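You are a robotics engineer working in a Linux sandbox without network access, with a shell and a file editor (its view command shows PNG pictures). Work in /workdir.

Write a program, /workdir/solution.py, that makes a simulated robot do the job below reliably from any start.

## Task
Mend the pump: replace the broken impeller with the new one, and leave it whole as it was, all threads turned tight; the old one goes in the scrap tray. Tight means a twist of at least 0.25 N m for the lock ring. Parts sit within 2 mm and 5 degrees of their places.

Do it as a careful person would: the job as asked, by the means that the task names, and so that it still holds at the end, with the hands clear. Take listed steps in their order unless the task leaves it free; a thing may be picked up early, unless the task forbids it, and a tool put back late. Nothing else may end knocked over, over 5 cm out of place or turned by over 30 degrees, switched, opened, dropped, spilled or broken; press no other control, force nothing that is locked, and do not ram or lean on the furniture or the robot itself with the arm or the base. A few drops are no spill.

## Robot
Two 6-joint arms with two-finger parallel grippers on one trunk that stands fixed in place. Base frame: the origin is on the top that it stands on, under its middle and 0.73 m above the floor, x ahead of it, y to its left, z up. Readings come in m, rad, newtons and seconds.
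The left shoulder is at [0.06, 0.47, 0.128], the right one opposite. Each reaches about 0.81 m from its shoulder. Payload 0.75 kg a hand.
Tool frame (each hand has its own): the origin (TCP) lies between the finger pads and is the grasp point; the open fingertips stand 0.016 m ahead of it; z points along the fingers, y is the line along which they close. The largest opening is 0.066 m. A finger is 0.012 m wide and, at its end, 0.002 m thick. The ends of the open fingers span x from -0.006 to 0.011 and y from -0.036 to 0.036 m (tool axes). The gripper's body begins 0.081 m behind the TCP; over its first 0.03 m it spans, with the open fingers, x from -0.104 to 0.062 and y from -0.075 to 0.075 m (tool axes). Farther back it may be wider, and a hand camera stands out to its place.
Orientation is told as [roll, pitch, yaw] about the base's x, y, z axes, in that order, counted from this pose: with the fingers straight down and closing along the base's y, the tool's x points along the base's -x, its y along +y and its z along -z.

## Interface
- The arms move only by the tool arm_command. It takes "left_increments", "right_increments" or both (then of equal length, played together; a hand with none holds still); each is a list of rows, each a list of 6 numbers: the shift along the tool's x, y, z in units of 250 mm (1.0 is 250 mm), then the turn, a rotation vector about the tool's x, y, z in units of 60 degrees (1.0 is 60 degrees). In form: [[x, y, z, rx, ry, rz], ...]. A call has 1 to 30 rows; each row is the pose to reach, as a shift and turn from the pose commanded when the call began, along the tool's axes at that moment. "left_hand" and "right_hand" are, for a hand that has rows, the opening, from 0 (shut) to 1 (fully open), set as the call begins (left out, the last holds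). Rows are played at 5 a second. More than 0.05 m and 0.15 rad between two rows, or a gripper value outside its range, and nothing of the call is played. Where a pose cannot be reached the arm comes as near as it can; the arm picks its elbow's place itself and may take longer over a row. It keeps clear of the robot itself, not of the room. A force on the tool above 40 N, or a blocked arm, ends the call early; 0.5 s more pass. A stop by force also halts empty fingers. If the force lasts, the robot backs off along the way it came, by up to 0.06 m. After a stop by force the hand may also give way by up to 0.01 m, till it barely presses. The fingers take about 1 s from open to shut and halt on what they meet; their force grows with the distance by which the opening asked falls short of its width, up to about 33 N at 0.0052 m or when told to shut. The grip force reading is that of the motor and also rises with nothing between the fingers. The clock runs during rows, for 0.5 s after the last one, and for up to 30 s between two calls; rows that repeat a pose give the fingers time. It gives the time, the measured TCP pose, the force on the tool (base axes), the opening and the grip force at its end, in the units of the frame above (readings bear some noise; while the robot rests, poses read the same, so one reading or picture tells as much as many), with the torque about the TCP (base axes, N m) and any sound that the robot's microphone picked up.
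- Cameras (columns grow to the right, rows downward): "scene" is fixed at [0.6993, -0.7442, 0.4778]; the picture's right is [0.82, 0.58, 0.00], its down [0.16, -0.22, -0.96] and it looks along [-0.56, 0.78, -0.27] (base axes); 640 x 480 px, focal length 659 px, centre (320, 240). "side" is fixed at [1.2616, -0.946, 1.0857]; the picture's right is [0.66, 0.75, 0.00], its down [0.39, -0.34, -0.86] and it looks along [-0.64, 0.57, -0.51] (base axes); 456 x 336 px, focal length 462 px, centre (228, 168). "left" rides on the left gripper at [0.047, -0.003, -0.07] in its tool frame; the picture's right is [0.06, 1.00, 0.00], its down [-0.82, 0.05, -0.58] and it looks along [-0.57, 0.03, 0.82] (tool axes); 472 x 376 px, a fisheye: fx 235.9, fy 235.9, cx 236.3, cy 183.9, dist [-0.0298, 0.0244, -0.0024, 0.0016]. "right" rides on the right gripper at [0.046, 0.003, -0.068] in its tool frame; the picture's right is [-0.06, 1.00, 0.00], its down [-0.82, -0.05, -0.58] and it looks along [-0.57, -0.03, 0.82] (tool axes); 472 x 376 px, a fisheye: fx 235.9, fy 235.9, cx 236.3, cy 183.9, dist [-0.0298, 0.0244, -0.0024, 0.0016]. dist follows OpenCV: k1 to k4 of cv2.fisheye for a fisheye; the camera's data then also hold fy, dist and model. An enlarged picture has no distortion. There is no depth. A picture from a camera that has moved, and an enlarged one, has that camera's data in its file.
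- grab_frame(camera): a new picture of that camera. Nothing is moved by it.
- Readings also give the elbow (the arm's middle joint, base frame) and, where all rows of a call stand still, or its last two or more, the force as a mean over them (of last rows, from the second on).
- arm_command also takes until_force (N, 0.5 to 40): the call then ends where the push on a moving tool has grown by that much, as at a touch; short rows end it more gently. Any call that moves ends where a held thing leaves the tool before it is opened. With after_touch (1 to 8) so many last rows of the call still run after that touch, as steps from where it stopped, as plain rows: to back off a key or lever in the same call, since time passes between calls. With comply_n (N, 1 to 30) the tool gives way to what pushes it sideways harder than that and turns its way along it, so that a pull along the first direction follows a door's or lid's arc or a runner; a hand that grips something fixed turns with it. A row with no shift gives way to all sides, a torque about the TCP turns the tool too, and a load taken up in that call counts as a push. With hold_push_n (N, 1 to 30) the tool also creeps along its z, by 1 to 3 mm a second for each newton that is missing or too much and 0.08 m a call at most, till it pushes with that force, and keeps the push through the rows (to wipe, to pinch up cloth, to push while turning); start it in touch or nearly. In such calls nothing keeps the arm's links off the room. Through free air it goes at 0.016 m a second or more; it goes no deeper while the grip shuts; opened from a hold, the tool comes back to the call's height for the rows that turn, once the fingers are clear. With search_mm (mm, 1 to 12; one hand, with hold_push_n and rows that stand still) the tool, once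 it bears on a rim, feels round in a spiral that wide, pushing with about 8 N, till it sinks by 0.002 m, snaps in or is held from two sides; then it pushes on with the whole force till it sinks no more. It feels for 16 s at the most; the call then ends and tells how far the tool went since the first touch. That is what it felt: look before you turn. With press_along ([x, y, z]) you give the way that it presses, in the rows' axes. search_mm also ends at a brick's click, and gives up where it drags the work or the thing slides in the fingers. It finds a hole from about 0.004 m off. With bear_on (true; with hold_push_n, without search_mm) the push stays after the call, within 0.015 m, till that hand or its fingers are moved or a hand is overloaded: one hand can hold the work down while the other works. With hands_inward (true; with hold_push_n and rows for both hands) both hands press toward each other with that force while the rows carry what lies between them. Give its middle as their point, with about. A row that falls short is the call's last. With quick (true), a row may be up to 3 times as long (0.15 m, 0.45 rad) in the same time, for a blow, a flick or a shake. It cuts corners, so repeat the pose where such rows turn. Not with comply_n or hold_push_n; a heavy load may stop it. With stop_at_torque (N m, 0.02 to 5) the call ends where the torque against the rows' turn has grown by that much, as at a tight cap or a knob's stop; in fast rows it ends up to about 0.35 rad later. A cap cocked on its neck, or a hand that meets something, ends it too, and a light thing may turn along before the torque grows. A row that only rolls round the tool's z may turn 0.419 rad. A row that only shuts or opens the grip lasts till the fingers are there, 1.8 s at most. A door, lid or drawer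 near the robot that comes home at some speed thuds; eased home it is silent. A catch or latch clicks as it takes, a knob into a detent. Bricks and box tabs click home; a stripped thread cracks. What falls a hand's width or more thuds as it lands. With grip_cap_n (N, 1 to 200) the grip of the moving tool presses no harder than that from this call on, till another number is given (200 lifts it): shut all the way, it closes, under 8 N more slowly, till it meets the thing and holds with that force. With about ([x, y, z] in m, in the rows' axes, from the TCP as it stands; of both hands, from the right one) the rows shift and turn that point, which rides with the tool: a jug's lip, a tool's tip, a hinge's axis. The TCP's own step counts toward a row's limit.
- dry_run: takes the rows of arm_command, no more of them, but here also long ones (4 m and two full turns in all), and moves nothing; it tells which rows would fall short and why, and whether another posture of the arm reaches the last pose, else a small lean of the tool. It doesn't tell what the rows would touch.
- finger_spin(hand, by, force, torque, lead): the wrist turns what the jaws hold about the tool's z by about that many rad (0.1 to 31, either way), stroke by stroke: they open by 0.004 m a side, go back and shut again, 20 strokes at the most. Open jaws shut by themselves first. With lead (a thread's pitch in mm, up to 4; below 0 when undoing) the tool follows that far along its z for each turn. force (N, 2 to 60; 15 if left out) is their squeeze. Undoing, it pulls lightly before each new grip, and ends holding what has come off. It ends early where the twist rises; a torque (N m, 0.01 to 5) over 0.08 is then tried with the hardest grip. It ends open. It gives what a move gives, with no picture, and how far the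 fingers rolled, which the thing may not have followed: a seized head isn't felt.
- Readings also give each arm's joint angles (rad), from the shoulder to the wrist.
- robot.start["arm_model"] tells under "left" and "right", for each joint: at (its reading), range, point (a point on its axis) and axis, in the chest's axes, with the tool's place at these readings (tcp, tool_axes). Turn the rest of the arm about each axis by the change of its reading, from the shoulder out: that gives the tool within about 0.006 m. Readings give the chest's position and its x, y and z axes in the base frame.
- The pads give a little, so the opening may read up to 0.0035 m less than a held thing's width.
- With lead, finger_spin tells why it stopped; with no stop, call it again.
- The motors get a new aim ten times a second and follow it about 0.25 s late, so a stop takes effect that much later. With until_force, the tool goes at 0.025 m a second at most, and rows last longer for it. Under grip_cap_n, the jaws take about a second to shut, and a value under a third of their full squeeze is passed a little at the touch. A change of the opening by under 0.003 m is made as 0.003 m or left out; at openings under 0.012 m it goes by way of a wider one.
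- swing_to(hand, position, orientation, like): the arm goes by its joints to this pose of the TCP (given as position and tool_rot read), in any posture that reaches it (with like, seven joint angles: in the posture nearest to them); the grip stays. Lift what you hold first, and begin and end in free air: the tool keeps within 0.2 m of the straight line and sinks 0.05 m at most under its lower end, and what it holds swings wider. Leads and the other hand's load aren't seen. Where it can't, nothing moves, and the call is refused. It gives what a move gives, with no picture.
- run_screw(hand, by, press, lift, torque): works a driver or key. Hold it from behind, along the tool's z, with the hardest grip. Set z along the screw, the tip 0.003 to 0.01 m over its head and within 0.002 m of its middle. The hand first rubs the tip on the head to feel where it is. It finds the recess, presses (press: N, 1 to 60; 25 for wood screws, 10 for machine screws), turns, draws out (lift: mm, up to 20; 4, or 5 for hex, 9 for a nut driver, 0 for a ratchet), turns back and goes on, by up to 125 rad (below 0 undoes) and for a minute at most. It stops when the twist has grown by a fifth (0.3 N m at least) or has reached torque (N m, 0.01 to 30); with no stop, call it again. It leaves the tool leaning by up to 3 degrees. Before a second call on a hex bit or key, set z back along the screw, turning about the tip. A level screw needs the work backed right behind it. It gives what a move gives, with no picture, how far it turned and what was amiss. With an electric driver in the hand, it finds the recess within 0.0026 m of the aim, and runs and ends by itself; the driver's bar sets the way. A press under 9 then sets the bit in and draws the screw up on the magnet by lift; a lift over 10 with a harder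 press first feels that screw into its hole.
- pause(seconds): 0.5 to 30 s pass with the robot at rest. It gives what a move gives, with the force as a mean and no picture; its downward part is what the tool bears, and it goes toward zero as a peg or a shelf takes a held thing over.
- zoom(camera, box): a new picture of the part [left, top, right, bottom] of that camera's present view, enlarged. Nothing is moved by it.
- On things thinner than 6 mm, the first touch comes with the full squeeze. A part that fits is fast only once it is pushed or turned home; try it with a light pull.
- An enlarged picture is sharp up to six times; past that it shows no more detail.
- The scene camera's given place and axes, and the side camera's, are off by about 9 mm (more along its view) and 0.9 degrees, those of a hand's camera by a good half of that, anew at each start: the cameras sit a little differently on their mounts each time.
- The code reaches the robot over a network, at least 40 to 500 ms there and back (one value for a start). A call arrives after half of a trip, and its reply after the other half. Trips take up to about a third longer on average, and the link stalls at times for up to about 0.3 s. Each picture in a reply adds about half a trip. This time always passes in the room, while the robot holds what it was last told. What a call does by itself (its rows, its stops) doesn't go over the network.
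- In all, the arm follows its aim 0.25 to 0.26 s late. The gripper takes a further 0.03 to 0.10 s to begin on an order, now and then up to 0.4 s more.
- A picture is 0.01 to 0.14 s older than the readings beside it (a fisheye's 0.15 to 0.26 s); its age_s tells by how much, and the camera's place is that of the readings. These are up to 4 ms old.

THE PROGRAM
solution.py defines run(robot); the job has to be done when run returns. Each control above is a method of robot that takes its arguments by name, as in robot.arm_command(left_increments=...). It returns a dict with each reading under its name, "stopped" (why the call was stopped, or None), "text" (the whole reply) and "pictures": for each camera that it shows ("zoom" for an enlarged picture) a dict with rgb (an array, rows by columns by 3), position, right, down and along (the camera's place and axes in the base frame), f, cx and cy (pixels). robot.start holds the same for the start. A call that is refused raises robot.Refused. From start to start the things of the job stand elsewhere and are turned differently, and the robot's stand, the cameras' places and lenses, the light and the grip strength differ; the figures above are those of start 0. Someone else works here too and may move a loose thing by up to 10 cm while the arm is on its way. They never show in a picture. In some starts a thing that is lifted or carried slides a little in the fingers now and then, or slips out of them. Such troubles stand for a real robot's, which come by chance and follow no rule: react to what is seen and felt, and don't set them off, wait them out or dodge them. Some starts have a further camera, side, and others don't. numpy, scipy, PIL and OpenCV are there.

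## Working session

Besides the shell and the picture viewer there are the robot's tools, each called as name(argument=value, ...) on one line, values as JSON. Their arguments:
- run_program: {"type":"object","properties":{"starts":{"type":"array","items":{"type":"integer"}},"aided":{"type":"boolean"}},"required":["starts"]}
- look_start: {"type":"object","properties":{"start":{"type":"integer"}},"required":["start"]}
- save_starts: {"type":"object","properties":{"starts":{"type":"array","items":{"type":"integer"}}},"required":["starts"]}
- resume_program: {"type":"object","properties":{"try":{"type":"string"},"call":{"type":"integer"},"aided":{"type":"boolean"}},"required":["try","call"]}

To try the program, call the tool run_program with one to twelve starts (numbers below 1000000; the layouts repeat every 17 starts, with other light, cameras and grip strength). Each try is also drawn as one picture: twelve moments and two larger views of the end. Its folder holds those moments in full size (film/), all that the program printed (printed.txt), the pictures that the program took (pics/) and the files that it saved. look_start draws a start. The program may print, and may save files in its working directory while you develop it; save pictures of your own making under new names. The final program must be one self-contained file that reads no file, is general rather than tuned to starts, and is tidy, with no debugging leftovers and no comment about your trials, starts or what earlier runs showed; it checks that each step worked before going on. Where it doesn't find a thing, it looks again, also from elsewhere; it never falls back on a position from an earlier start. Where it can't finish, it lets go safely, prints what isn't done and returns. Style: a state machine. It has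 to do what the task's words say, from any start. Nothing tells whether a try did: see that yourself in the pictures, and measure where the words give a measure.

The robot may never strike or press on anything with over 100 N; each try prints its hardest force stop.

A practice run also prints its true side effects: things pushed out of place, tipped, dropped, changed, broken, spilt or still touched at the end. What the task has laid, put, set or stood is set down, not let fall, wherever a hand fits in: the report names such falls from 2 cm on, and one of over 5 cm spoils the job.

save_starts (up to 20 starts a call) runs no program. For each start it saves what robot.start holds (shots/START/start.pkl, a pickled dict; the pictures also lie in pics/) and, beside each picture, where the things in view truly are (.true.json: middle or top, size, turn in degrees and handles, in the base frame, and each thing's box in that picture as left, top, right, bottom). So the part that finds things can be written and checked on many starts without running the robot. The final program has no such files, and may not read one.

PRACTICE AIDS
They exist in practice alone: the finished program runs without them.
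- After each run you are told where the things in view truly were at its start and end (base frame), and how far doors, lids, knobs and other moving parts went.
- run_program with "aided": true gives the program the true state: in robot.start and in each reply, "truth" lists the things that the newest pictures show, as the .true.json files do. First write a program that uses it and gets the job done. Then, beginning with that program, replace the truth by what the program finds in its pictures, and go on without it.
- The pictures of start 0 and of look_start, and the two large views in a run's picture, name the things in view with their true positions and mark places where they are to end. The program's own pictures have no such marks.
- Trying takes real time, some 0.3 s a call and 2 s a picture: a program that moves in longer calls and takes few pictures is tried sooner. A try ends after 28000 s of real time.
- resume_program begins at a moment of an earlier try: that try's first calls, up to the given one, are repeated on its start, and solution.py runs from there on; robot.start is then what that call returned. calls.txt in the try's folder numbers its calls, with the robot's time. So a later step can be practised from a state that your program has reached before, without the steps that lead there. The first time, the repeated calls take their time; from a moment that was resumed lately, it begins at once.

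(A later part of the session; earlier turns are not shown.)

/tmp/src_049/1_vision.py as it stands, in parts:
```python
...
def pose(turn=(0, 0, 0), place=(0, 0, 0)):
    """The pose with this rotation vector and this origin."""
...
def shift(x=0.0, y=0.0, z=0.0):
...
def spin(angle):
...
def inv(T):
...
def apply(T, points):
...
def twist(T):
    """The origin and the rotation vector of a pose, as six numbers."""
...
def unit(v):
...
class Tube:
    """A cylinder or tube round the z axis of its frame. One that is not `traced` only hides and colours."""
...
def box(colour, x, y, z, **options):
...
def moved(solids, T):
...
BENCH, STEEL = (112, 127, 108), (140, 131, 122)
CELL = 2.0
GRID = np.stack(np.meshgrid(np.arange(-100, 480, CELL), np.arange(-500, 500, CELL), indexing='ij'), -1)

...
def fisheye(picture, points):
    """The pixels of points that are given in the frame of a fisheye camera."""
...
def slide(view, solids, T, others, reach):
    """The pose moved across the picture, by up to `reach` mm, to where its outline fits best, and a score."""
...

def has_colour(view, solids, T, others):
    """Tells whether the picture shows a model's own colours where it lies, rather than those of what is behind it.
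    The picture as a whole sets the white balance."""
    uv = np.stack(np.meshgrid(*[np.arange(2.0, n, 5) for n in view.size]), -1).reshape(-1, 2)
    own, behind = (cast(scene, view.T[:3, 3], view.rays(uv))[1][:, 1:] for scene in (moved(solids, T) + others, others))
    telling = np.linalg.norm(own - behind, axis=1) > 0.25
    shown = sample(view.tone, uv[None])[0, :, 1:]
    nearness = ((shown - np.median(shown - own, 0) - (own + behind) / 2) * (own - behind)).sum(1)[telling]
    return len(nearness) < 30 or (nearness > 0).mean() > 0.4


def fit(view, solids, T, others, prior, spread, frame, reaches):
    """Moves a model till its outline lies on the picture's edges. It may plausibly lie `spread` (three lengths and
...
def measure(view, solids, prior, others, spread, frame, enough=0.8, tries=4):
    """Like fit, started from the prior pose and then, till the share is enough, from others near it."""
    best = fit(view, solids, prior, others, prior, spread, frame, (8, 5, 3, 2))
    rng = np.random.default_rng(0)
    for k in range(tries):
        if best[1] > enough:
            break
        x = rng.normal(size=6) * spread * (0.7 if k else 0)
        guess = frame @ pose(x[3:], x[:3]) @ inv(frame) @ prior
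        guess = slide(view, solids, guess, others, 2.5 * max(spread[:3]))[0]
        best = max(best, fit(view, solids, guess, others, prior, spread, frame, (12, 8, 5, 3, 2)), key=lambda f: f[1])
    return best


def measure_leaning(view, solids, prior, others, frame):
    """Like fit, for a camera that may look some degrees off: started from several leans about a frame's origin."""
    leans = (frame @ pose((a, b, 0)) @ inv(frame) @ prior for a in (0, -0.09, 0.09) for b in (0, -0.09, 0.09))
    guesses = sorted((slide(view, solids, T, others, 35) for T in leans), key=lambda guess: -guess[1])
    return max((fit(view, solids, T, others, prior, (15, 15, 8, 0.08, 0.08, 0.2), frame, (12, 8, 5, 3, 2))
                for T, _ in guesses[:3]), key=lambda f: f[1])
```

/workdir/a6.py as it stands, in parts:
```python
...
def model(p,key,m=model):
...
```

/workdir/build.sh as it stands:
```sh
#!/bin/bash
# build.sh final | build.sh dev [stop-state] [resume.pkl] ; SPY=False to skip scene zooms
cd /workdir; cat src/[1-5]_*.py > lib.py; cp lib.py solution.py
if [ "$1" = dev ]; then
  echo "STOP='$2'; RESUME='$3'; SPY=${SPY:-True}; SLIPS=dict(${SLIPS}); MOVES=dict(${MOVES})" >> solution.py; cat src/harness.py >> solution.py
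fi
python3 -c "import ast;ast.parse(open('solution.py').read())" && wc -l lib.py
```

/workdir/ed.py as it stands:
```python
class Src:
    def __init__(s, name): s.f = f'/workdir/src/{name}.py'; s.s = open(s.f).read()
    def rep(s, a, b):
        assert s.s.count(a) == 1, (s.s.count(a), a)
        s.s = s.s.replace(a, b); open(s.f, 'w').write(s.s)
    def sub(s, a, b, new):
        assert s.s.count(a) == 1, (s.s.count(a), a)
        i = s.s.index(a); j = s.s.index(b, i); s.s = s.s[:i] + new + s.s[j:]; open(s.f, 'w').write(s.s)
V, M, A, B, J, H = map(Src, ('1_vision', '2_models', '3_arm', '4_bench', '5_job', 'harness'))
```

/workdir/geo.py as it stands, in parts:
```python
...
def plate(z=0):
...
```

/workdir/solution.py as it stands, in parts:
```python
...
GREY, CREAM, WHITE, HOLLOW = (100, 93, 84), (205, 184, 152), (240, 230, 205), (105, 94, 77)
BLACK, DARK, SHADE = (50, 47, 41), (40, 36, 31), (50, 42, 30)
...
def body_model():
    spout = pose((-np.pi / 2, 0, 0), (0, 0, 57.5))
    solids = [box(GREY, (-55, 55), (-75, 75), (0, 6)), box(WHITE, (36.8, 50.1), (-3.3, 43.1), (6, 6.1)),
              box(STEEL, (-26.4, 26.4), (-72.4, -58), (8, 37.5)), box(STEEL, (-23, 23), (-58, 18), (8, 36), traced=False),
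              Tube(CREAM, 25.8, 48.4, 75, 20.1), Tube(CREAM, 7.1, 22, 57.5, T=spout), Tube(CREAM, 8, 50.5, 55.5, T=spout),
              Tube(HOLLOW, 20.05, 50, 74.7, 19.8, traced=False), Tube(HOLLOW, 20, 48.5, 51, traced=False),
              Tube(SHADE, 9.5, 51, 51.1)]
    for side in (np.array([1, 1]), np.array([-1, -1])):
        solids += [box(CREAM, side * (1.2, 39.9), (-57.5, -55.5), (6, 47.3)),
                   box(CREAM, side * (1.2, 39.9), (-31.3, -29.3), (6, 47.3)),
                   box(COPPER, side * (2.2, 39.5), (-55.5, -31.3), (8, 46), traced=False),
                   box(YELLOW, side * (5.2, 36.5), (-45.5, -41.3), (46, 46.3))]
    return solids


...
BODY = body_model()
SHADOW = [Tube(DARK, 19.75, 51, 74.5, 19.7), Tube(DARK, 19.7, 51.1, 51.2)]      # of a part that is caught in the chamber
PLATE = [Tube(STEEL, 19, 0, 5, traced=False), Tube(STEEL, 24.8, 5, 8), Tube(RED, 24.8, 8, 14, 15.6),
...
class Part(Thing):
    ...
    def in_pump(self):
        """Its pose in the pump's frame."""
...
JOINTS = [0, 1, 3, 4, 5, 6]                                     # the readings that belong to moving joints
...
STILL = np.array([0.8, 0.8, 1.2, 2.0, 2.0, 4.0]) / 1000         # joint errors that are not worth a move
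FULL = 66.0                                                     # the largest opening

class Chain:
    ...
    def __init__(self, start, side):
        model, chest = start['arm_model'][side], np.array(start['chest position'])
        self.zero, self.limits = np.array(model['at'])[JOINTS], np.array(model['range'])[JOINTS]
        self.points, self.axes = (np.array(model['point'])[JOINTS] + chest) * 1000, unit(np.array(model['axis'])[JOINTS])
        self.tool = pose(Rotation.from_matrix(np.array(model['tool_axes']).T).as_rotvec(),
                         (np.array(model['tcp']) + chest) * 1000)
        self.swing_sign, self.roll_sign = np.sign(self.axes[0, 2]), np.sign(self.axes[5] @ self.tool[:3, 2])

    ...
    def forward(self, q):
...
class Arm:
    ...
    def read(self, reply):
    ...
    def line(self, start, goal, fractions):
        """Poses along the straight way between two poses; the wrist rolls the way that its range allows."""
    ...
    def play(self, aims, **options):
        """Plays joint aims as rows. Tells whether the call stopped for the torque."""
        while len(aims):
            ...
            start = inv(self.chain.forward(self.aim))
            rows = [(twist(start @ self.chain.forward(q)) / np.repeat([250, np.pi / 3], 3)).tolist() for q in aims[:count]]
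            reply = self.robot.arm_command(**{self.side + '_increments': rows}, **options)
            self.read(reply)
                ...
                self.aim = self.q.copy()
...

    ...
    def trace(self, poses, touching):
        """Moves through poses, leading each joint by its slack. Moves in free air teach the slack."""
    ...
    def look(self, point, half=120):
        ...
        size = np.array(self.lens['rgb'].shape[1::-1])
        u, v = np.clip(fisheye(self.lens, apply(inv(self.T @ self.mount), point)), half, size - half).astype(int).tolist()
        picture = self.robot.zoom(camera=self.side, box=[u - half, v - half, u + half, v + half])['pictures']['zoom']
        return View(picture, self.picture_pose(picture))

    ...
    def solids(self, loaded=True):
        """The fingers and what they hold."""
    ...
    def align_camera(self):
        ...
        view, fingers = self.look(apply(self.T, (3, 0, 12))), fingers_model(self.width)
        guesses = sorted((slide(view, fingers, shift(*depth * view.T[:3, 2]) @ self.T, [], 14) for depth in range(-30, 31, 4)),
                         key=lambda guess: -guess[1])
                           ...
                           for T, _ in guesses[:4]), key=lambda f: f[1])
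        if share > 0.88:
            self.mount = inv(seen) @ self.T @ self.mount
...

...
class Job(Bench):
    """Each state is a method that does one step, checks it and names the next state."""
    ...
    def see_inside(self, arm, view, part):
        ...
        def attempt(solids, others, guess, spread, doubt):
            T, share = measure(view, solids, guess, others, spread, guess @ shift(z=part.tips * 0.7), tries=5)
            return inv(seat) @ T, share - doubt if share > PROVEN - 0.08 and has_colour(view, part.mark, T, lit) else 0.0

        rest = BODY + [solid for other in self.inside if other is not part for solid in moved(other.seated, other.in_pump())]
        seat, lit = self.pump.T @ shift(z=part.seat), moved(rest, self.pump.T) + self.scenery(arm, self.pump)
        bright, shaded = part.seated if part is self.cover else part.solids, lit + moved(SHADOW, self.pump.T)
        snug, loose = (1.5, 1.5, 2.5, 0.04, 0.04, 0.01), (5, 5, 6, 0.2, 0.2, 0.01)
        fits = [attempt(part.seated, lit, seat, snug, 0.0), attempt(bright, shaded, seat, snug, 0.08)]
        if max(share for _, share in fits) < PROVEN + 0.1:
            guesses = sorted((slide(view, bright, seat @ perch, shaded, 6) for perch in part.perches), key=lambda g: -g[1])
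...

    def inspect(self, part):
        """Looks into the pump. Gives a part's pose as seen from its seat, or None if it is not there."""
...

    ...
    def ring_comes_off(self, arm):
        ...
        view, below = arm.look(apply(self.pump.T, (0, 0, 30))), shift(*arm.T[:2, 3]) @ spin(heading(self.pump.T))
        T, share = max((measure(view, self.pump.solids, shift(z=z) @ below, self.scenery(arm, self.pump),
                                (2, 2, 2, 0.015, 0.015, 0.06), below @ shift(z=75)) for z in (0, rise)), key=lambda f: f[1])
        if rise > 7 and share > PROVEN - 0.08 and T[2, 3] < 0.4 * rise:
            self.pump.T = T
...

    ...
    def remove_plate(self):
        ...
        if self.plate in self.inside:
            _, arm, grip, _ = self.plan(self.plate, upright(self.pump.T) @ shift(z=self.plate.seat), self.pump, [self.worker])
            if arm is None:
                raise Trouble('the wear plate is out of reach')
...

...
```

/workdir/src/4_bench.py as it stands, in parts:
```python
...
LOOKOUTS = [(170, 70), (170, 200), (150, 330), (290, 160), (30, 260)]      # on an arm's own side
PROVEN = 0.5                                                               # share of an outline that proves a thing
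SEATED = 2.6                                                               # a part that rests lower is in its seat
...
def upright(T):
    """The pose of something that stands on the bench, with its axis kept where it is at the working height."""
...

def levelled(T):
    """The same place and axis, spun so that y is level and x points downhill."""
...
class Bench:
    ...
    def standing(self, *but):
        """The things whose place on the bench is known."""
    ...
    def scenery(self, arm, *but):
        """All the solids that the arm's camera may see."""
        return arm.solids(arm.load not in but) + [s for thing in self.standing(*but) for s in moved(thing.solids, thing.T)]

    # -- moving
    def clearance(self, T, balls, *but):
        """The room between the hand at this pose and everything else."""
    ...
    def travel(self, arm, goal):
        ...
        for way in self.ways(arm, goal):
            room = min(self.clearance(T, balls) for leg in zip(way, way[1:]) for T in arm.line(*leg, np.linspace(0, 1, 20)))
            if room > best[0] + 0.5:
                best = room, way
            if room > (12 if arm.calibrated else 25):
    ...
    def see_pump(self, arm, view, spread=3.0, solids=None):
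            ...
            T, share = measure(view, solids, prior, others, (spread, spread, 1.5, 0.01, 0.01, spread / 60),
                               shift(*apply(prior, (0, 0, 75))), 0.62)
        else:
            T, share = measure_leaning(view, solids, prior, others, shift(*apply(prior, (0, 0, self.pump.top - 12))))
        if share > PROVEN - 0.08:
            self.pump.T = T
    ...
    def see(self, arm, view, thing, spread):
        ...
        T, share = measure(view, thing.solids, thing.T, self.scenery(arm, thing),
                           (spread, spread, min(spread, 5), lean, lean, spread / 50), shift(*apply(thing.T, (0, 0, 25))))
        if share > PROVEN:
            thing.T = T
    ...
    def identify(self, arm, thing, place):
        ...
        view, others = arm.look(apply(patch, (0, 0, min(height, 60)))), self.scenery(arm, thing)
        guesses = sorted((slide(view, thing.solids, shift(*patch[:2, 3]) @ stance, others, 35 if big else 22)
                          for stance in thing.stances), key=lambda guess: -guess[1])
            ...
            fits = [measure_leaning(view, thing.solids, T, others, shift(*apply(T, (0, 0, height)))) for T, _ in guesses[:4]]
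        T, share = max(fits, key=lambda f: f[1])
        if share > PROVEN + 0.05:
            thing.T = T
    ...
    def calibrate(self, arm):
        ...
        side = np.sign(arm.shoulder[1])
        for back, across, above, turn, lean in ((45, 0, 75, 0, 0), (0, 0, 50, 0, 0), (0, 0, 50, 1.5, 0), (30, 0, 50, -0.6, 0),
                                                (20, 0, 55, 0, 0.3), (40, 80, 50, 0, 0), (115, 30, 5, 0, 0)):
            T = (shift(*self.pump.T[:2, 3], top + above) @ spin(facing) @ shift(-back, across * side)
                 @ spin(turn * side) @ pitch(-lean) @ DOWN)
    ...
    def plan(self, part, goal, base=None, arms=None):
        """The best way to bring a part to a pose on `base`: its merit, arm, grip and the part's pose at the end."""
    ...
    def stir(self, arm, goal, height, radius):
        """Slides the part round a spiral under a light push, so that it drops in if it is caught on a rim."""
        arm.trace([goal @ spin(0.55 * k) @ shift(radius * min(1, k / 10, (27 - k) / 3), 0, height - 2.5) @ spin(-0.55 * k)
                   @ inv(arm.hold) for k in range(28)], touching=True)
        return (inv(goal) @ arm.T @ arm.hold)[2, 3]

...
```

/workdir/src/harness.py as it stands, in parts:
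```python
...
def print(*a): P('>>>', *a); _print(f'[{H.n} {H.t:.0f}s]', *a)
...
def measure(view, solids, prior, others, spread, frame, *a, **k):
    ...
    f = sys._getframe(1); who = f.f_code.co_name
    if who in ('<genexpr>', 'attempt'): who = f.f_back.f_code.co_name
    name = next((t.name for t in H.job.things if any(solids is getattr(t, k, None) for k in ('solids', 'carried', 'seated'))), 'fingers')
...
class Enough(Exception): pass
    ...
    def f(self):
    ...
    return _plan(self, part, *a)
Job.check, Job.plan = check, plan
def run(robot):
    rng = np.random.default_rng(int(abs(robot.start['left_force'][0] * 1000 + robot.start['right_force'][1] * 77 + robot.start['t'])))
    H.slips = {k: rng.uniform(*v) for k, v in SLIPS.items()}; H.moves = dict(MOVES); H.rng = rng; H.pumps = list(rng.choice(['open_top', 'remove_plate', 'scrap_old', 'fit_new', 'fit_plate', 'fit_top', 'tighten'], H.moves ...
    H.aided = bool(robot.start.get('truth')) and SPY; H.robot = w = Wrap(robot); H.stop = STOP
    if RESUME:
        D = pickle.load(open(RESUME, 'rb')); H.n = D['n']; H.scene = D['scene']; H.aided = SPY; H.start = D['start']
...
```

```bash
cd /workdir && python3 - <<'E'
from ed import *
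M.rep("""              box(STEEL, (-26.4, 26.4), (-72.4, -58), (8, 37.5)), box(STEEL, (-23, 23), (-58, 18), (8, 36), traced=False),
              Tube(CREAM, 25.8, 48.4, 75, 20.1), Tube(CREAM, 7.1, 22, 57.5, T=spout), Tube(CREAM, 8, 50.5, 55.5, T=spout),
              Tube(HOLLOW, 20.05, 50, 74.7, 19.8, traced=False), Tube(HOLLOW, 20, 48.5, 51, traced=False),
              Tube(SHADE, 9.5, 51, 51.1)]
""","""              box(STEEL, (-26.4, 26.4), (-72.4, -58), (8, 37.5)),
              box(STEEL, (-23, 23), (-58, 18), (8, 36), traced=False), Tube(CREAM, 25.8, 48.4, 75, 20.1),
              Tube(CREAM, 7.1, 22, 57.5, T=spout), Tube(CREAM, 8, 50.5, 55.5, T=spout),
              Tube(HOLLOW, 20.05, 50, 74.7, 19.8, traced=False), Tube(HOLLOW, 20, 48.5, 51, traced=False),
              Tube(SHADE, 9.5, 51, 51.1)]
""")
M.rep("      # of a part that is caught in the chamber","      # that a part casts in the chamber")
A.rep("""        self.points, self.axes = (np.array(model['point'])[JOINTS] + chest) * 1000, unit(np.array(model['axis'])[JOINTS])
""","""        self.points = (np.array(model['point'])[JOINTS] + chest) * 1000
        self.axes = unit(np.array(model['axis'])[JOINTS])
""")
A.rep("""            rows = [(twist(start @ self.chain.forward(q)) / np.repeat([250, np.pi / 3], 3)).tolist() for q in aims[:count]]
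""","""            rows = [(twist(start @ self.chain.forward(q)) / ROW_UNITS).tolist() for q in aims[:count]]
""")
A.rep("""FULL = 66.0  ""","""ROW_UNITS = np.repeat([250, np.pi / 3], 3)
FULL = 66.0  """)
A.rep("""        u, v = np.clip(fisheye(self.lens, apply(inv(self.T @ self.mount), point)), half, size - half).astype(int).tolist()
""","""        pixel = fisheye(self.lens, apply(inv(self.T @ self.mount), point))
        u, v = np.clip(pixel, half, size - half).astype(int).tolist()
""")
A.sub("        guesses = sorted((slide(view, fingers","        if share > 0.88:","""        guesses = [shift(*depth * view.T[:3, 2]) @ self.T for depth in range(-30, 31, 4)]
        seen, share = best_fit(fit(view, fingers, T, [], self.T, (9, 9, 9, 0.01, 0.01, 0.01), self.T, WIDE_SEARCH)
                               for T in likeliest(view, fingers, guesses, [], 14))
""")
V.rep("""def has_colour(view""","""def likeliest(view, solids, guesses, others, reach, count=4):
    \"\"\"The few poses that fit best after sliding.\"\"\"
    slid = sorted((slide(view, solids, T, others, reach) for T in guesses), key=lambda guess: -guess[1])
    return [T for T, _ in slid[:count]]


def best_fit(fits):
    return max(fits, key=lambda pose_and_share: pose_and_share[1])


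def has_colour(view""")
V.rep("CELL = 2.0\n","NARROW_SEARCH, WIDE_SEARCH = (8, 5, 3, 2), (12, 8, 5, 3, 2)     # pixels, in the rounds of a fit\nCELL = 2.0\n")
V.rep("frame, (8, 5, 3, 2))","frame, NARROW_SEARCH)")
V.rep("best = max(best, fit(view, solids, guess, others, prior, spread, frame, (12, 8, 5, 3, 2)), key=lambda f: f[1])",
      "best = best_fit([best, fit(view, solids, guess, others, prior, spread, frame, WIDE_SEARCH)])")
V.sub("    guesses = sorted((slide(view, solids, T, others, 35) for T in leans)","key=lambda f: f[1])","""    return best_fit(fit(view, solids, T, others, prior, (15, 15, 8, 0.08, 0.08, 0.2), frame, WIDE_SEARCH)
                    for T in likeliest(view, solids, leans, others, 35, 3))XXX""")
V.rep("XXXkey=lambda f: f[1])","")
B.rep("""        return arm.solids(arm.load not in but) + [s for thing in self.standing(*but) for s in moved(thing.solids, thing.T)]
""","""        standing = [solid for thing in self.standing(*but) for solid in moved(thing.solids, thing.T)]
        return arm.solids(arm.load not in but) + standing
""")
B.rep("""            room = min(self.clearance(T, balls) for leg in zip(way, way[1:]) for T in arm.line(*leg, np.linspace(0, 1, 20)))
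""","""            room = min(self.clearance(T, balls)
                       for leg in zip(way, way[1:]) for T in arm.line(*leg, np.linspace(0, 1, 20)))
""")
B.rep("""                           (spread, spread, min(spread, 5), lean, lean, spread / 50), shift(*apply(thing.T, (0, 0, 25))))
""","""                           (spread, spread, min(spread, 5), lean, lean, spread / 50), on_axis(thing.T, 25))
""")
B.rep("""def levelled(T):""","""def on_axis(T, height):
    \"\"\"A frame with the base's axes at this height on the axis of a pose.\"\"\"
    return shift(*apply(T, (0, 0, height)))


def levelled(T):""")
B.rep("""                               shift(*apply(prior, (0, 0, 75))), 0.62)""","""                               on_axis(prior, 75), 0.62)""")
B.rep("shift(*apply(prior, (0, 0, self.pump.top - 12))))","on_axis(prior, self.pump.top - 12))")
B.sub("        guesses = sorted((slide(view, thing.solids, shift(*patch","        if share > PROVEN + 0.05:","""        stances = [shift(*patch[:2, 3]) @ stance for stance in thing.stances]
        guesses = likeliest(view, thing.solids, stances, others, 35 if big else 22)
        if arm.calibrated:
            T, share = best_fit(measure(view, thing.solids, T, others, (8, 8, 10, 0.02, 0.02, 0.2), on_axis(T, height / 2))
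                                for T in guesses)
        else:
            T, share = best_fit(measure_leaning(view, thing.solids, T, others, on_axis(T, height)) for T in guesses)
""")
B.rep("""            T, share = best_fit(measure(view, thing.solids, T, others, (8, 8, 10, 0.02, 0.02, 0.2), on_axis(T, height / 2))
                                for T in guesses)
""","""            spread = (8, 8, 10, 0.02, 0.02, 0.2)
            T, share = best_fit(measure(view, thing.solids, T, others, spread, on_axis(T, height / 2)) for T in guesses)
""")
B.sub("        for back, across, above, turn, lean in ((45","            T = (shift(*self.pump.T[:2, 3], top + above)","        for back, across, above, turn, lean in VIEWPOINTS:\n")
B.rep("PROVEN = 0.5  ","""VIEWPOINTS = [(45, 0, 75, 0, 0), (0, 0, 50, 0, 0), (0, 0, 50, 1.5, 0),      # from the pump: back, aside, up, turn, lean
              (30, 0, 50, -0.6, 0), (20, 0, 55, 0, 0.3), (40, 80, 50, 0, 0), (115, 30, 5, 0, 0)]
PROVEN = 0.5  """)
B.rep("(0, 0, 50, 1.5, 0),      # from","(0, 0, 50, 1.5, 0),     # from")
B.rep("""        arm.trace([goal @ spin(0.55 * k) @ shift(radius * min(1, k / 10, (27 - k) / 3), 0, height - 2.5) @ spin(-0.55 * k)
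                   @ inv(arm.hold) for k in range(28)], touching=True)
""","""        spiral = [(0.55 * k, radius * min(1, k / 10, (27 - k) / 3)) for k in range(28)]
        arm.trace([goal @ shift(r * np.cos(a), r * np.sin(a), height - 2.5) @ inv(arm.hold) for a, r in spiral], True)
""")
B.rep("for a, r in spiral], True)","for a, r in spiral],\n                  touching=True)")
J.rep("""            return inv(seat) @ T, share - doubt if share > PROVEN - 0.08 and has_colour(view, part.mark, T, lit) else 0.0

        rest = BODY + [solid for other in self.inside if other is not part for solid in moved(other.seated, other.in_pump())]
        seat, lit = self.pump.T @ shift(z=part.seat), moved(rest, self.pump.T) + self.scenery(arm, self.pump)
""","""            return inv(seat) @ T, share - doubt if share > LIKELY and has_colour(view, part.mark, T, lit) else 0.0

        rest = [solid for other in self.inside if other is not part for solid in moved(other.seated, other.in_pump())]
        seat, lit = self.pump.T @ shift(z=part.seat), moved(BODY + rest, self.pump.T) + self.scenery(arm, self.pump)
""")
J.sub("        if max(share for _, share in fits) < PROVEN + 0.1:","    def inspect(self","""        if best_fit(fits)[1] < PROVEN + 0.1:
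            guesses = likeliest(view, bright, [seat @ perch for perch in part.perches], shaded, 6)
            fits += [attempt(bright, shaded, T, loose, 0.16) for T in guesses]
        return best_fit(fits)

""")
J.sub("        T, share = max((measure(view, self.pump.solids, shift(z=z) @ below","        if rise > 7","""        T, share = best_fit(measure(view, self.pump.solids, shift(z=z) @ below, self.scenery(arm, self.pump),
                                    (2, 2, 2, 0.015, 0.015, 0.06), below @ shift(z=75)) for z in (0, rise))
""")
J.rep("""            _, arm, grip, _ = self.plan(self.plate, upright(self.pump.T) @ shift(z=self.plate.seat), self.pump, [self.worker])
""","""            seat = upright(self.pump.T) @ shift(z=self.plate.seat)
            _, arm, grip, _ = self.plan(self.plate, seat, self.pump, [self.worker])
""")
for S in (B,J):
    S.s=S.s.replace("PROVEN - 0.08","LIKELY"); open(S.f,'w').write(S.s)
B.rep("""PROVEN = 0.5                                                               # share of an outline that proves a thing""",
      """LIKELY, PROVEN = 0.42, 0.5                                                 # shares of an outline that show a thing""")
H.rep("if who in ('<genexpr>', 'attempt'): who = f.f_back.f_code.co_name","""while who in ('<genexpr>', 'attempt', 'best_fit'): f = f.f_back; who = f.f_code.co_name""")
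E
./build.sh final; awk 'length > 120 {print FILENAME": "FNR": "length": "$0}' src/[1-5]_*.py | cut -c1-190; tail -12 src/1_vision.py; head -14 src/4_bench.py; python3 - <<'E'
import ast,re
src=open('/workdir/solution.py').read(); t=ast.parse(src)
names=[n.name for n in ast.walk(t) if isinstance(n,(ast.FunctionDef,ast.ClassDef))]+[x.id for n in t.body if isinstance(n,ast.Assign) for tt in n.targets for x in ast.walk(tt) if isinstance(x,ast.Name)]
print([n for n in names if len(re.findall(r'\b'+n+r'\b',src))<2])
import symtable,builtins
ns={}; exec(compile(src,'s','exec'),ns)
def walk(s):
    for y in s.get_symbols():
        if y.is_global() and y.is_referenced() and y.get_name() not in ns and not hasattr(builtins,y.get_name()): print('undefined',y.get_name())
    for c in s.get_children(): walk(c)
walk(symtable.symtable(src,'s','exec'))
E
```

```text
1622 lib.py
        x = rng.normal(size=6) * spread * (0.7 if k else 0)
        guess = frame @ pose(x[3:], x[:3]) @ inv(frame) @ prior
        guess = slide(view, solids, guess, others, 2.5 * max(spread[:3]))[0]
        best = best_fit([best, fit(view, solids, guess, others, prior, spread, frame, WIDE_SEARCH)])
    return best


def measure_leaning(view, solids, prior, others, frame):
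    """Like fit, for a camera that may look some degrees off: started from several leans about a frame's origin."""
    leans = (frame @ pose((a, b, 0)) @ inv(frame) @ prior for a in (0, -0.09, 0.09) for b in (0, -0.09, 0.09))
    return best_fit(fit(view, solids, T, others, prior, (15, 15, 8, 0.08, 0.08, 0.2), frame, WIDE_SEARCH)
                    for T in likeliest(view, solids, leans, others, 35, 3))


# ---------------------------------------------------------------- seeing, moving and carrying

TRUNK = [(0, 0, 50, 52), (0, 0, 90, 42)] + [(-0.22 * (z - 75), 0, z, 24) for z in range(120, 480, 30)]
LOOKOUTS = [(170, 70), (170, 200), (150, 330), (290, 160), (30, 260)]      # on an arm's own side
VIEWPOINTS = [(45, 0, 75, 0, 0), (0, 0, 50, 0, 0), (0, 0, 50, 1.5, 0),     # from the pump: back, aside, up, turn, lean
              (30, 0, 50, -0.6, 0), (20, 0, 55, 0, 0.3), (40, 80, 50, 0, 0), (115, 30, 5, 0, 0)]
LIKELY, PROVEN = 0.42, 0.5                                                 # shares of an outline that show a thing
SEATED = 2.6                                                               # a part that rests lower is in its seat
ON_THREAD = 9.0                                                            # a lower cover has its ring on the thread


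def upright(T):
[]
undefined z
undefined self
```

```bash
cd /workdir && python3 - <<'E'
import symtable,builtins
src=open('/workdir/solution.py').read()
ns={}; exec(compile(src,'s','exec'),ns)
def walk(s):
    for y in s.get_symbols():
        if y.is_global() and y.is_referenced() and y.get_name() not in ns and not hasattr(builtins,y.get_name()): print('undefined',y.get_name(),s.get_name(),s.get_lineno())
    for c in s.get_children(): walk(c)
walk(symtable.symtable(src,'s','exec'))
E
grep -n "def top" -A2 solution.py
```

```text
undefined z top 0
undefined self top 456
456:    def top(self):
457-        return max(z for _, _, z, _ in self.hull)
458-
```

run_program(starts=[314,315,316,317,318,319,320,321,322,323,324,325])

```text
start 314: the program ran to its end; ended at 748 s after 392 calls; force stops 0; side effects: none; picture: runs/052_start314/film.png
truly, at the start (base frame, m): new impeller middle [0.274, -0.194, 0.018], turned 88.0 degrees; pump cover middle [0.185, 0.05, 0.105], turned 90.0 degrees; slip ring middle [0.185, 0.05, 0.09], turned 90.0 degrees; lock ring middle [0.185, 0.05, 0.082], turned 90.0 degrees; inlet strainer middle [0.185, 0.05, 0.133], turned 90.0 degrees; scrap tray top [0.158, 0.288, 0.004], turned 112.0 degrees; pump body middle [0.185, 0.05, 0.038], turned 90.0 degrees; scrap tray middle [0.158, 0.288, 0.018], turned 112.0 degrees; pump parts board middle [0.071, -0.214, 0.019], turned 84.0 degrees
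truly, at the end (base frame, m): new impeller middle [0.186, 0.05, 0.056], turned 174.0 degrees; wear plate middle [0.186, 0.05, 0.08], turned 89.0 degrees; sealing ring middle [0.186, 0.049, 0.081], turned 88.0 degrees; pump cover middle [0.186, 0.049, 0.105], turned 87.0 degrees; slip ring middle [0.185, 0.049, 0.09], turned 86.0 degrees; lock ring middle [0.185, 0.05, 0.082], turned 74.0 degrees; inlet strainer middle [0.186, 0.049, 0.133], turned 87.0 degrees; broken impeller middle [0.156, 0.295, 0.036], turned 91.0 degrees; scrap tray top [0.158, 0.288, 0.004], turned 112.0 degrees; scrap tray middle [0.158, 0.288, 0.018], turned 112.0 degrees; pump parts board middle [0.071, -0.214, 0.019], turned 84.0 degrees; pump body middle [0.185, 0.05, 0.038], turned 90.0 degrees
The pump is mended.

start 315: the program ran to its end; ended at 779 s after 421 calls; force stops 0; side effects: none; picture: runs/052_start315/film.png
truly, at the start (base frame, m): new impeller middle [0.21, -0.165, 0.041], turned -73.0 degrees; pump cover middle [0.185, 0.05, 0.105], turned 90.0 degrees; slip ring middle [0.185, 0.05, 0.09], turned 90.0 degrees; lock ring middle [0.185, 0.05, 0.082], turned 90.0 degrees; inlet strainer middle [0.185, 0.05, 0.133], turned 90.0 degrees; scrap tray top [0.089, 0.238, 0.004], turned 85.0 degrees; pump body middle [0.185, 0.05, 0.038], turned 90.0 degrees; scrap tray middle [0.089, 0.238, 0.018], turned 85.0 degrees; pump parts board middle [0.074, -0.201, 0.019], turned 91.0 degrees
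truly, at the end (base frame, m): new impeller middle [0.185, 0.051, 0.056], turned -73.0 degrees; sealing ring middle [0.185, 0.052, 0.081], turned 87.0 degrees; pump cover middle [0.185, 0.051, 0.105], turned 82.0 degrees; slip ring middle [0.185, 0.051, 0.09], turned 73.0 degrees; lock ring middle [0.185, 0.05, 0.082], turned 77.0 degrees; inlet strainer middle [0.185, 0.051, 0.133], turned 82.0 degrees; broken impeller middle [0.093, 0.254, 0.036], turned 10.0 degrees; scrap tray top [0.089, 0.237, 0.004], turned 85.0 degrees; scrap tray middle [0.089, 0.237, 0.018], turned 85.0 degrees; pump parts board middle [0.074, -0.201, 0.019], turned 91.0 degrees; pump body middle [0.185, 0.05, 0.038], turned 90.0 degrees
remove_plate: the wear plate slipped out of the fingers
The pump is mended.

start 316: the program ran to its end; ended at 723 s after 390 calls; force stops 0; side effects: none; picture: runs/052_start316/film.png
truly, at the start (base frame, m): new impeller middle [0.162, -0.207, 0.041], turned 111.0 degrees; pump cover middle [0.185, 0.0, 0.105], turned 90.0 degrees; slip ring middle [0.185, 0.0, 0.09], turned 90.0 degrees; lock ring middle [0.185, 0.0, 0.082], turned 90.0 degrees; inlet strainer middle [0.185, 0.0, 0.133], turned 90.0 degrees; scrap tray top [0.148, 0.263, 0.004], turned 79.0 degrees; pump body middle [0.185, 0.0, 0.038], turned 90.0 degrees; pump parts board middle [0.107, -0.233, 0.019], turned 91.0 degrees; scrap tray middle [0.148, 0.263, 0.018], turned 79.0 degrees
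truly, at the end (base frame, m): new impeller middle [0.184, -0.001, 0.056], turned 111.0 degrees; wear plate middle [0.184, -0.001, 0.08], turned 90.0 degrees; sealing ring middle [0.184, -0.001, 0.081], turned 91.0 degrees; pump cover middle [0.184, -0.002, 0.105], turned 92.0 degrees; slip ring middle [0.184, -0.002, 0.09], turned 89.0 degrees; lock ring middle [0.184, -0.001, 0.082], turned 77.0 degrees; inlet strainer middle [0.184, -0.002, 0.133], turned 92.0 degrees; broken impeller middle [0.146, 0.267, 0.036], turned 91.0 degrees; scrap tray top [0.148, 0.263, 0.004], turned 79.0 degrees; scrap tray middle [0.148, 0.263, 0.018], turned 79.0 degrees; pump parts board middle [0.107, -0.233, 0.019], turned 91.0 degrees
The pump is mended.

start 317: the program ran to its end; ended at 884 s after 389 calls; force stops 0; side effects: none; picture: runs/052_start317/film.png
truly, at the start (base frame, m): new impeller middle [0.12, -0.201, 0.041], turned -89.0 degrees; pump cover middle [0.185, 0.05, 0.105], turned 90.0 degrees; lock ring middle [0.185, 0.05, 0.082], turned 90.0 degrees; inlet strainer middle [0.185, 0.05, 0.133], turned 90.0 degrees; scrap tray top [0.14, 0.237, 0.004], turned 79.0 degrees; pump body middle [0.185, 0.05, 0.038], turned 90.0 degrees; scrap tray middle [0.14, 0.237, 0.018], turned 79.0 degrees; pump parts board middle [0.112, -0.225, 0.019], turned 74.0 degrees
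truly, at the end (base frame, m): new impeller middle [0.185, 0.049, 0.056], turned -99.0 degrees; pump cover middle [0.185, 0.049, 0.105], turned 88.0 degrees; slip ring middle [0.185, 0.05, 0.09], turned 86.0 degrees; lock ring middle [0.185, 0.05, 0.082], turned 77.0 degrees; inlet strainer middle [0.185, 0.049, 0.133], turned 88.0 degrees; broken impeller middle [0.138, 0.238, 0.036], turned 90.0 degrees; scrap tray top [0.14, 0.237, 0.004], turned 79.0 degrees; scrap tray middle [0.14, 0.237, 0.018], turned 79.0 degrees; pump parts board middle [0.112, -0.225, 0.019], turned 74.0 degrees; pump body middle [0.185, 0.05, 0.038], turned 90.0 degrees
The pump is mended.

start 318: the program ran to its end; ended at 761 s after 404 calls; force stops 0; side effects: none; picture: runs/052_start318/film.png
truly, at the start (base frame, m): new impeller middle [0.106, -0.208, 0.041], turned -41.0 degrees; pump cover middle [0.135, 0.0, 0.105], turned 90.0 degrees; slip ring middle [0.135, 0.0, 0.09], turned 90.0 degrees; lock ring middle [0.135, 0.0, 0.082], turned 90.0 degrees; inlet strainer middle [0.135, 0.0, 0.133], turned 90.0 degrees; scrap tray top [0.09, 0.206, 0.004], turned 72.0 degrees; pump body middle [0.135, 0.0, 0.038], turned 90.0 degrees; scrap tray middle [0.09, 0.206, 0.018], turned 72.0 degrees; pump parts board middle [0.084, -0.224, 0.019], turned 91.0 degrees
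truly, at the end (base frame, m): new impeller middle [0.135, 0.002, 0.056], turned -42.0 degrees; wear plate middle [0.135, 0.001, 0.08], turned 87.0 degrees; sealing ring middle [0.135, 0.002, 0.081], turned 86.0 degrees; pump cover middle [0.134, 0.001, 0.105], turned 82.0 degrees; slip ring middle [0.134, 0.001, 0.09], turned 71.0 degrees; lock ring middle [0.135, 0.001, 0.082], turned 76.0 degrees; inlet strainer middle [0.134, 0.001, 0.133], turned 82.0 degrees; broken impeller middle [0.087, 0.21, 0.036], turned 90.0 degrees; scrap tray top [0.09, 0.206, 0.004], turned 72.0 degrees; scrap tray middle [0.09, 0.206, 0.018], turned 72.0 degrees; pump parts board middle [0.084, -0.224, 0.019], turned 91.0 degrees
The pump is mended.

start 319: the program ran to its end; ended at 782 s after 389 calls; force stops 0; side effects: none; picture: runs/052_start319/film.png
truly, at the start (base frame, m): new impeller middle [0.123, -0.18, 0.041], turned -160.0 degrees; pump cover middle [0.135, 0.05, 0.105], turned 90.0 degrees; lock ring middle [0.135, 0.05, 0.082], turned 90.0 degrees; inlet strainer middle [0.135, 0.05, 0.133], turned 90.0 degrees; scrap tray top [0.047, 0.278, 0.004], turned 89.0 degrees; scrap tray middle [0.047, 0.278, 0.018], turned 89.0 degrees; pump body middle [0.135, 0.05, 0.038], turned 90.0 degrees
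truly, at the end (base frame, m): new impeller middle [0.135, 0.049, 0.056], turned -160.0 degrees; wear plate middle [0.135, 0.05, 0.08], turned 88.0 degrees; sealing ring middle [0.134, 0.049, 0.081], turned 84.0 degrees; pump cover middle [0.134, 0.049, 0.105], turned 87.0 degrees; slip ring middle [0.134, 0.05, 0.09], turned 88.0 degrees; lock ring middle [0.135, 0.05, 0.082], turned 66.0 degrees; inlet strainer middle [0.134, 0.049, 0.133], turned 87.0 degrees; broken impeller middle [0.049, 0.312, 0.036], turned 91.0 degrees; scrap tray top [0.047, 0.277, 0.004], turned 89.0 degrees; scrap tray middle [0.047, 0.277, 0.018], turned 89.0 degrees; pump parts board middle [0.043, -0.2, 0.019], turned 89.0 degrees
The pump is mended.

start 320: the program ran to its end; ended at 782 s after 396 calls; force stops 0; side effects: none; picture: runs/052_start320/film.png
truly, at the start (base frame, m): new impeller middle [0.207, -0.135, 0.041], turned 95.0 degrees; pump cover middle [0.185, 0.05, 0.105], turned 90.0 degrees; slip ring middle [0.185, 0.05, 0.09], turned 90.0 degrees; lock ring middle [0.185, 0.05, 0.082], turned 90.0 degrees; inlet strainer middle [0.185, 0.05, 0.133], turned 90.0 degrees; scrap tray top [0.083, 0.256, 0.004], turned 59.0 degrees; scrap tray middle [0.083, 0.256, 0.018], turned 59.0 degrees; pump body middle [0.185, 0.05, 0.038], turned 90.0 degrees; pump parts board middle [0.115, -0.22, 0.019], turned 95.0 degrees
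truly, at the end (base frame, m): new impeller middle [0.185, 0.05, 0.056], turned 95.0 degrees; pump cover middle [0.185, 0.049, 0.105], turned 87.0 degrees; slip ring middle [0.185, 0.048, 0.09], turned 84.0 degrees; lock ring middle [0.185, 0.049, 0.082], turned 74.0 degrees; inlet strainer middle [0.185, 0.049, 0.133], turned 87.0 degrees; broken impeller middle [0.081, 0.259, 0.036], turned 94.0 degrees; scrap tray top [0.083, 0.255, 0.004], turned 59.0 degrees; scrap tray middle [0.083, 0.255, 0.018], turned 59.0 degrees; pump parts board middle [0.115, -0.22, 0.019], turned 95.0 degrees; pump body middle [0.185, 0.049, 0.038], turned 90.0 degrees
The pump is mended.

start 321: the program ran to its end; ended at 811 s after 420 calls; force stops 0; side effects: none; picture: runs/052_start321/film.png
truly, at the start (base frame, m): new impeller middle [0.042, -0.093, 0.041], turned 92.0 degrees; pump cover middle [0.135, 0.05, 0.105], turned 90.0 degrees; slip ring middle [0.135, 0.05, 0.09], turned 90.0 degrees; lock ring middle [0.135, 0.05, 0.082], turned 90.0 degrees; inlet strainer middle [0.135, 0.05, 0.133], turned 90.0 degrees; scrap tray top [0.024, 0.259, 0.004], turned 105.0 degrees; scrap tray middle [0.024, 0.259, 0.018], turned 105.0 degrees; pump body middle [0.135, 0.05, 0.038], turned 90.0 degrees
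truly, at the end (base frame, m): new impeller middle [0.135, 0.051, 0.056], turned 51.0 degrees; wear plate middle [0.135, 0.05, 0.08], turned 92.0 degrees; sealing ring middle [0.136, 0.05, 0.081], turned 91.0 degrees; pump cover middle [0.135, 0.049, 0.105], turned 88.0 degrees; slip ring middle [0.135, 0.049, 0.09], turned 85.0 degrees; lock ring middle [0.135, 0.05, 0.082], turned 77.0 degrees; inlet strainer middle [0.135, 0.049, 0.133], turned 88.0 degrees; broken impeller middle [0.025, 0.262, 0.036], turned 90.0 degrees; scrap tray top [0.024, 0.259, 0.004], turned 105.0 degrees; scrap tray middle [0.024, 0.259, 0.018], turned 105.0 degrees; pump parts board middle [0.014, -0.213, 0.019], turned 92.0 degrees
The pump is mended.

start 322: the program ran to its end; ended at 759 s after 388 calls; force stops 0; side effects: none; picture: runs/052_start322/film.png
truly, at the start (base frame, m): new impeller middle [0.001, -0.201, 0.041], turned 146.0 degrees; pump cover middle [0.135, 0.05, 0.105], turned 90.0 degrees; lock ring middle [0.135, 0.05, 0.082], turned 90.0 degrees; inlet strainer middle [0.135, 0.05, 0.133], turned 90.0 degrees; scrap tray top [0.134, 0.265, 0.004], turned 108.0 degrees; pump body middle [0.135, 0.05, 0.038], turned 90.0 degrees; scrap tray middle [0.134, 0.265, 0.018], turned 108.0 degrees; pump parts board middle [0.012, -0.229, 0.019], turned 92.0 degrees
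truly, at the end (base frame, m): new impeller middle [0.135, 0.051, 0.056], turned 147.0 degrees; wear plate middle [0.135, 0.051, 0.08], turned 90.0 degrees; sealing ring middle [0.136, 0.05, 0.081], turned 95.0 degrees; pump cover middle [0.135, 0.05, 0.105], turned 86.0 degrees; slip ring middle [0.135, 0.05, 0.09], turned 89.0 degrees; lock ring middle [0.135, 0.051, 0.082], turned 97.0 degrees; inlet strainer middle [0.135, 0.05, 0.133], turned 86.0 degrees; broken impeller middle [0.134, 0.272, 0.036], turned 90.0 degrees; scrap tray top [0.134, 0.265, 0.004], turned 108.0 degrees; scrap tray middle [0.134, 0.265, 0.018], turned 108.0 degrees; pump parts board middle [0.012, -0.229, 0.019], turned 92.0 degrees
The pump is mended.

start 323: the program ran to its end; ended at 888 s after 392 calls; force stops 0; side effects: none; picture: runs/052_start323/film.png
truly, at the start (base frame, m): new impeller middle [0.167, -0.095, 0.041], turned 113.0 degrees; pump cover middle [0.185, 0.05, 0.105], turned 90.0 degrees; lock ring middle [0.185, 0.05, 0.082], turned 90.0 degrees; inlet strainer middle [0.185, 0.05, 0.133], turned 90.0 degrees; scrap tray top [0.151, 0.262, 0.004], turned 66.0 degrees; scrap tray middle [0.151, 0.262, 0.018], turned 66.0 degrees; pump body middle [0.185, 0.05, 0.038], turned 90.0 degrees; pump parts board middle [0.13, -0.212, 0.019], turned 95.0 degrees
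truly, at the end (base frame, m): new impeller middle [0.185, 0.05, 0.056], turned 113.0 degrees; wear plate middle [0.184, 0.05, 0.08], turned 87.0 degrees; sealing ring middle [0.185, 0.051, 0.081], turned 83.0 degrees; pump cover middle [0.184, 0.05, 0.105], turned 86.0 degrees; slip ring middle [0.184, 0.05, 0.09], turned 84.0 degrees; lock ring middle [0.185, 0.05, 0.082], turned 76.0 degrees; inlet strainer middle [0.184, 0.05, 0.133], turned 86.0 degrees; broken impeller middle [0.15, 0.266, 0.036], turned 93.0 degrees; scrap tray top [0.152, 0.262, 0.004], turned 66.0 degrees; scrap tray middle [0.152, 0.262, 0.018], turned 66.0 degrees; pump parts board middle [0.13, -0.212, 0.019], turned 95.0 degrees; pump body middle [0.185, 0.05, 0.038], turned 90.0 degrees
The pump is mended.

start 324: the program ran to its end; ended at 792 s after 403 calls; force stops 0; side effects: none; picture: runs/052_start324/film.png
truly, at the start (base frame, m): new impeller middle [0.213, -0.203, 0.041], turned -171.0 degrees; pump cover middle [0.185, 0.0, 0.105], turned 90.0 degrees; slip ring middle [0.185, 0.0, 0.09], turned 90.0 degrees; lock ring middle [0.185, 0.0, 0.082], turned 90.0 degrees; inlet strainer middle [0.185, 0.0, 0.133], turned 90.0 degrees; scrap tray top [0.175, 0.294, 0.004], turned 90.0 degrees; pump body middle [0.185, 0.0, 0.038], turned 90.0 degrees; scrap tray middle [0.175, 0.294, 0.018], turned 90.0 degrees
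truly, at the end (base frame, m): new impeller middle [0.185, 0.003, 0.056], turned -171.0 degrees; wear plate middle [0.185, 0.003, 0.08], turned 92.0 degrees; sealing ring middle [0.185, 0.004, 0.081], turned 91.0 degrees; pump cover middle [0.185, 0.003, 0.105], turned 89.0 degrees; slip ring middle [0.185, 0.003, 0.09], turned 88.0 degrees; lock ring middle [0.185, 0.003, 0.082], turned 77.0 degrees; inlet strainer middle [0.185, 0.003, 0.133], turned 89.0 degrees; broken impeller middle [0.172, 0.3, 0.036], turned 93.0 degrees; scrap tray top [0.175, 0.294, 0.004], turned 90.0 degrees; scrap tray middle [0.175, 0.294, 0.018], turned 90.0 degrees; pump parts board middle [0.078, -0.234, 0.019], turned 92.0 degrees
The pump is mended.

start 325: the program ran to its end; ended at 719 s after 384 calls; force stops 0; side effects: none; picture: runs/052_start325/film.png
truly, at the start (base frame, m): new impeller middle [0.066, -0.156, 0.041], turned 103.0 degrees; pump cover middle [0.185, 0.05, 0.105], turned 90.0 degrees; slip ring middle [0.185, 0.05, 0.09], turned 90.0 degrees; lock ring middle [0.185, 0.05, 0.082], turned 90.0 degrees; inlet strainer middle [0.185, 0.05, 0.133], turned 90.0 degrees; scrap tray top [0.111, 0.255, 0.004], turned 114.0 degrees; scrap tray middle [0.111, 0.255, 0.018], turned 114.0 degrees; pump body middle [0.185, 0.05, 0.038], turned 90.0 degrees
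truly, at the end (base frame, m): new impeller middle [0.184, 0.05, 0.056], turned 101.0 degrees; sealing ring middle [0.185, 0.05, 0.081], turned 94.0 degrees; pump cover middle [0.184, 0.05, 0.105], turned 87.0 degrees; slip ring middle [0.184, 0.05, 0.09], turned 87.0 degrees; lock ring middle [0.185, 0.05, 0.082], turned 78.0 degrees; inlet strainer middle [0.184, 0.05, 0.133], turned 87.0 degrees; broken impeller middle [0.111, 0.258, 0.036], turned 90.0 degrees; scrap tray top [0.111, 0.255, 0.004], turned 114.0 degrees; scrap tray middle [0.111, 0.255, 0.018], turned 114.0 degrees; pump parts board middle [0.08, -0.209, 0.019], turned 86.0 degrees; pump body middle [0.185, 0.05, 0.038], turned 90.0 degrees
The pump is mended.
```

```bash
cd /workdir && rm -rf /tmp/src_052 && cp -r src /tmp/src_052 && cp solution.py /tmp/solution_052.py && python3 - <<'E'
from ed import *
H.rep("""Job.check, Job.plan = check, plan
""","""Job.check, Job.plan = check, plan
_nearest = Job.nearest_arm
def nearest_arm(self, point):
    return self.arms[1] if MOVES.get('right') and sys._getframe(1).f_code.co_name == 'survey' else _nearest(self, point)
Job.nearest_arm = nearest_arm
""")
E
MOVES="right=1" ./build.sh dev
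```

```text
1622 lib.py
```

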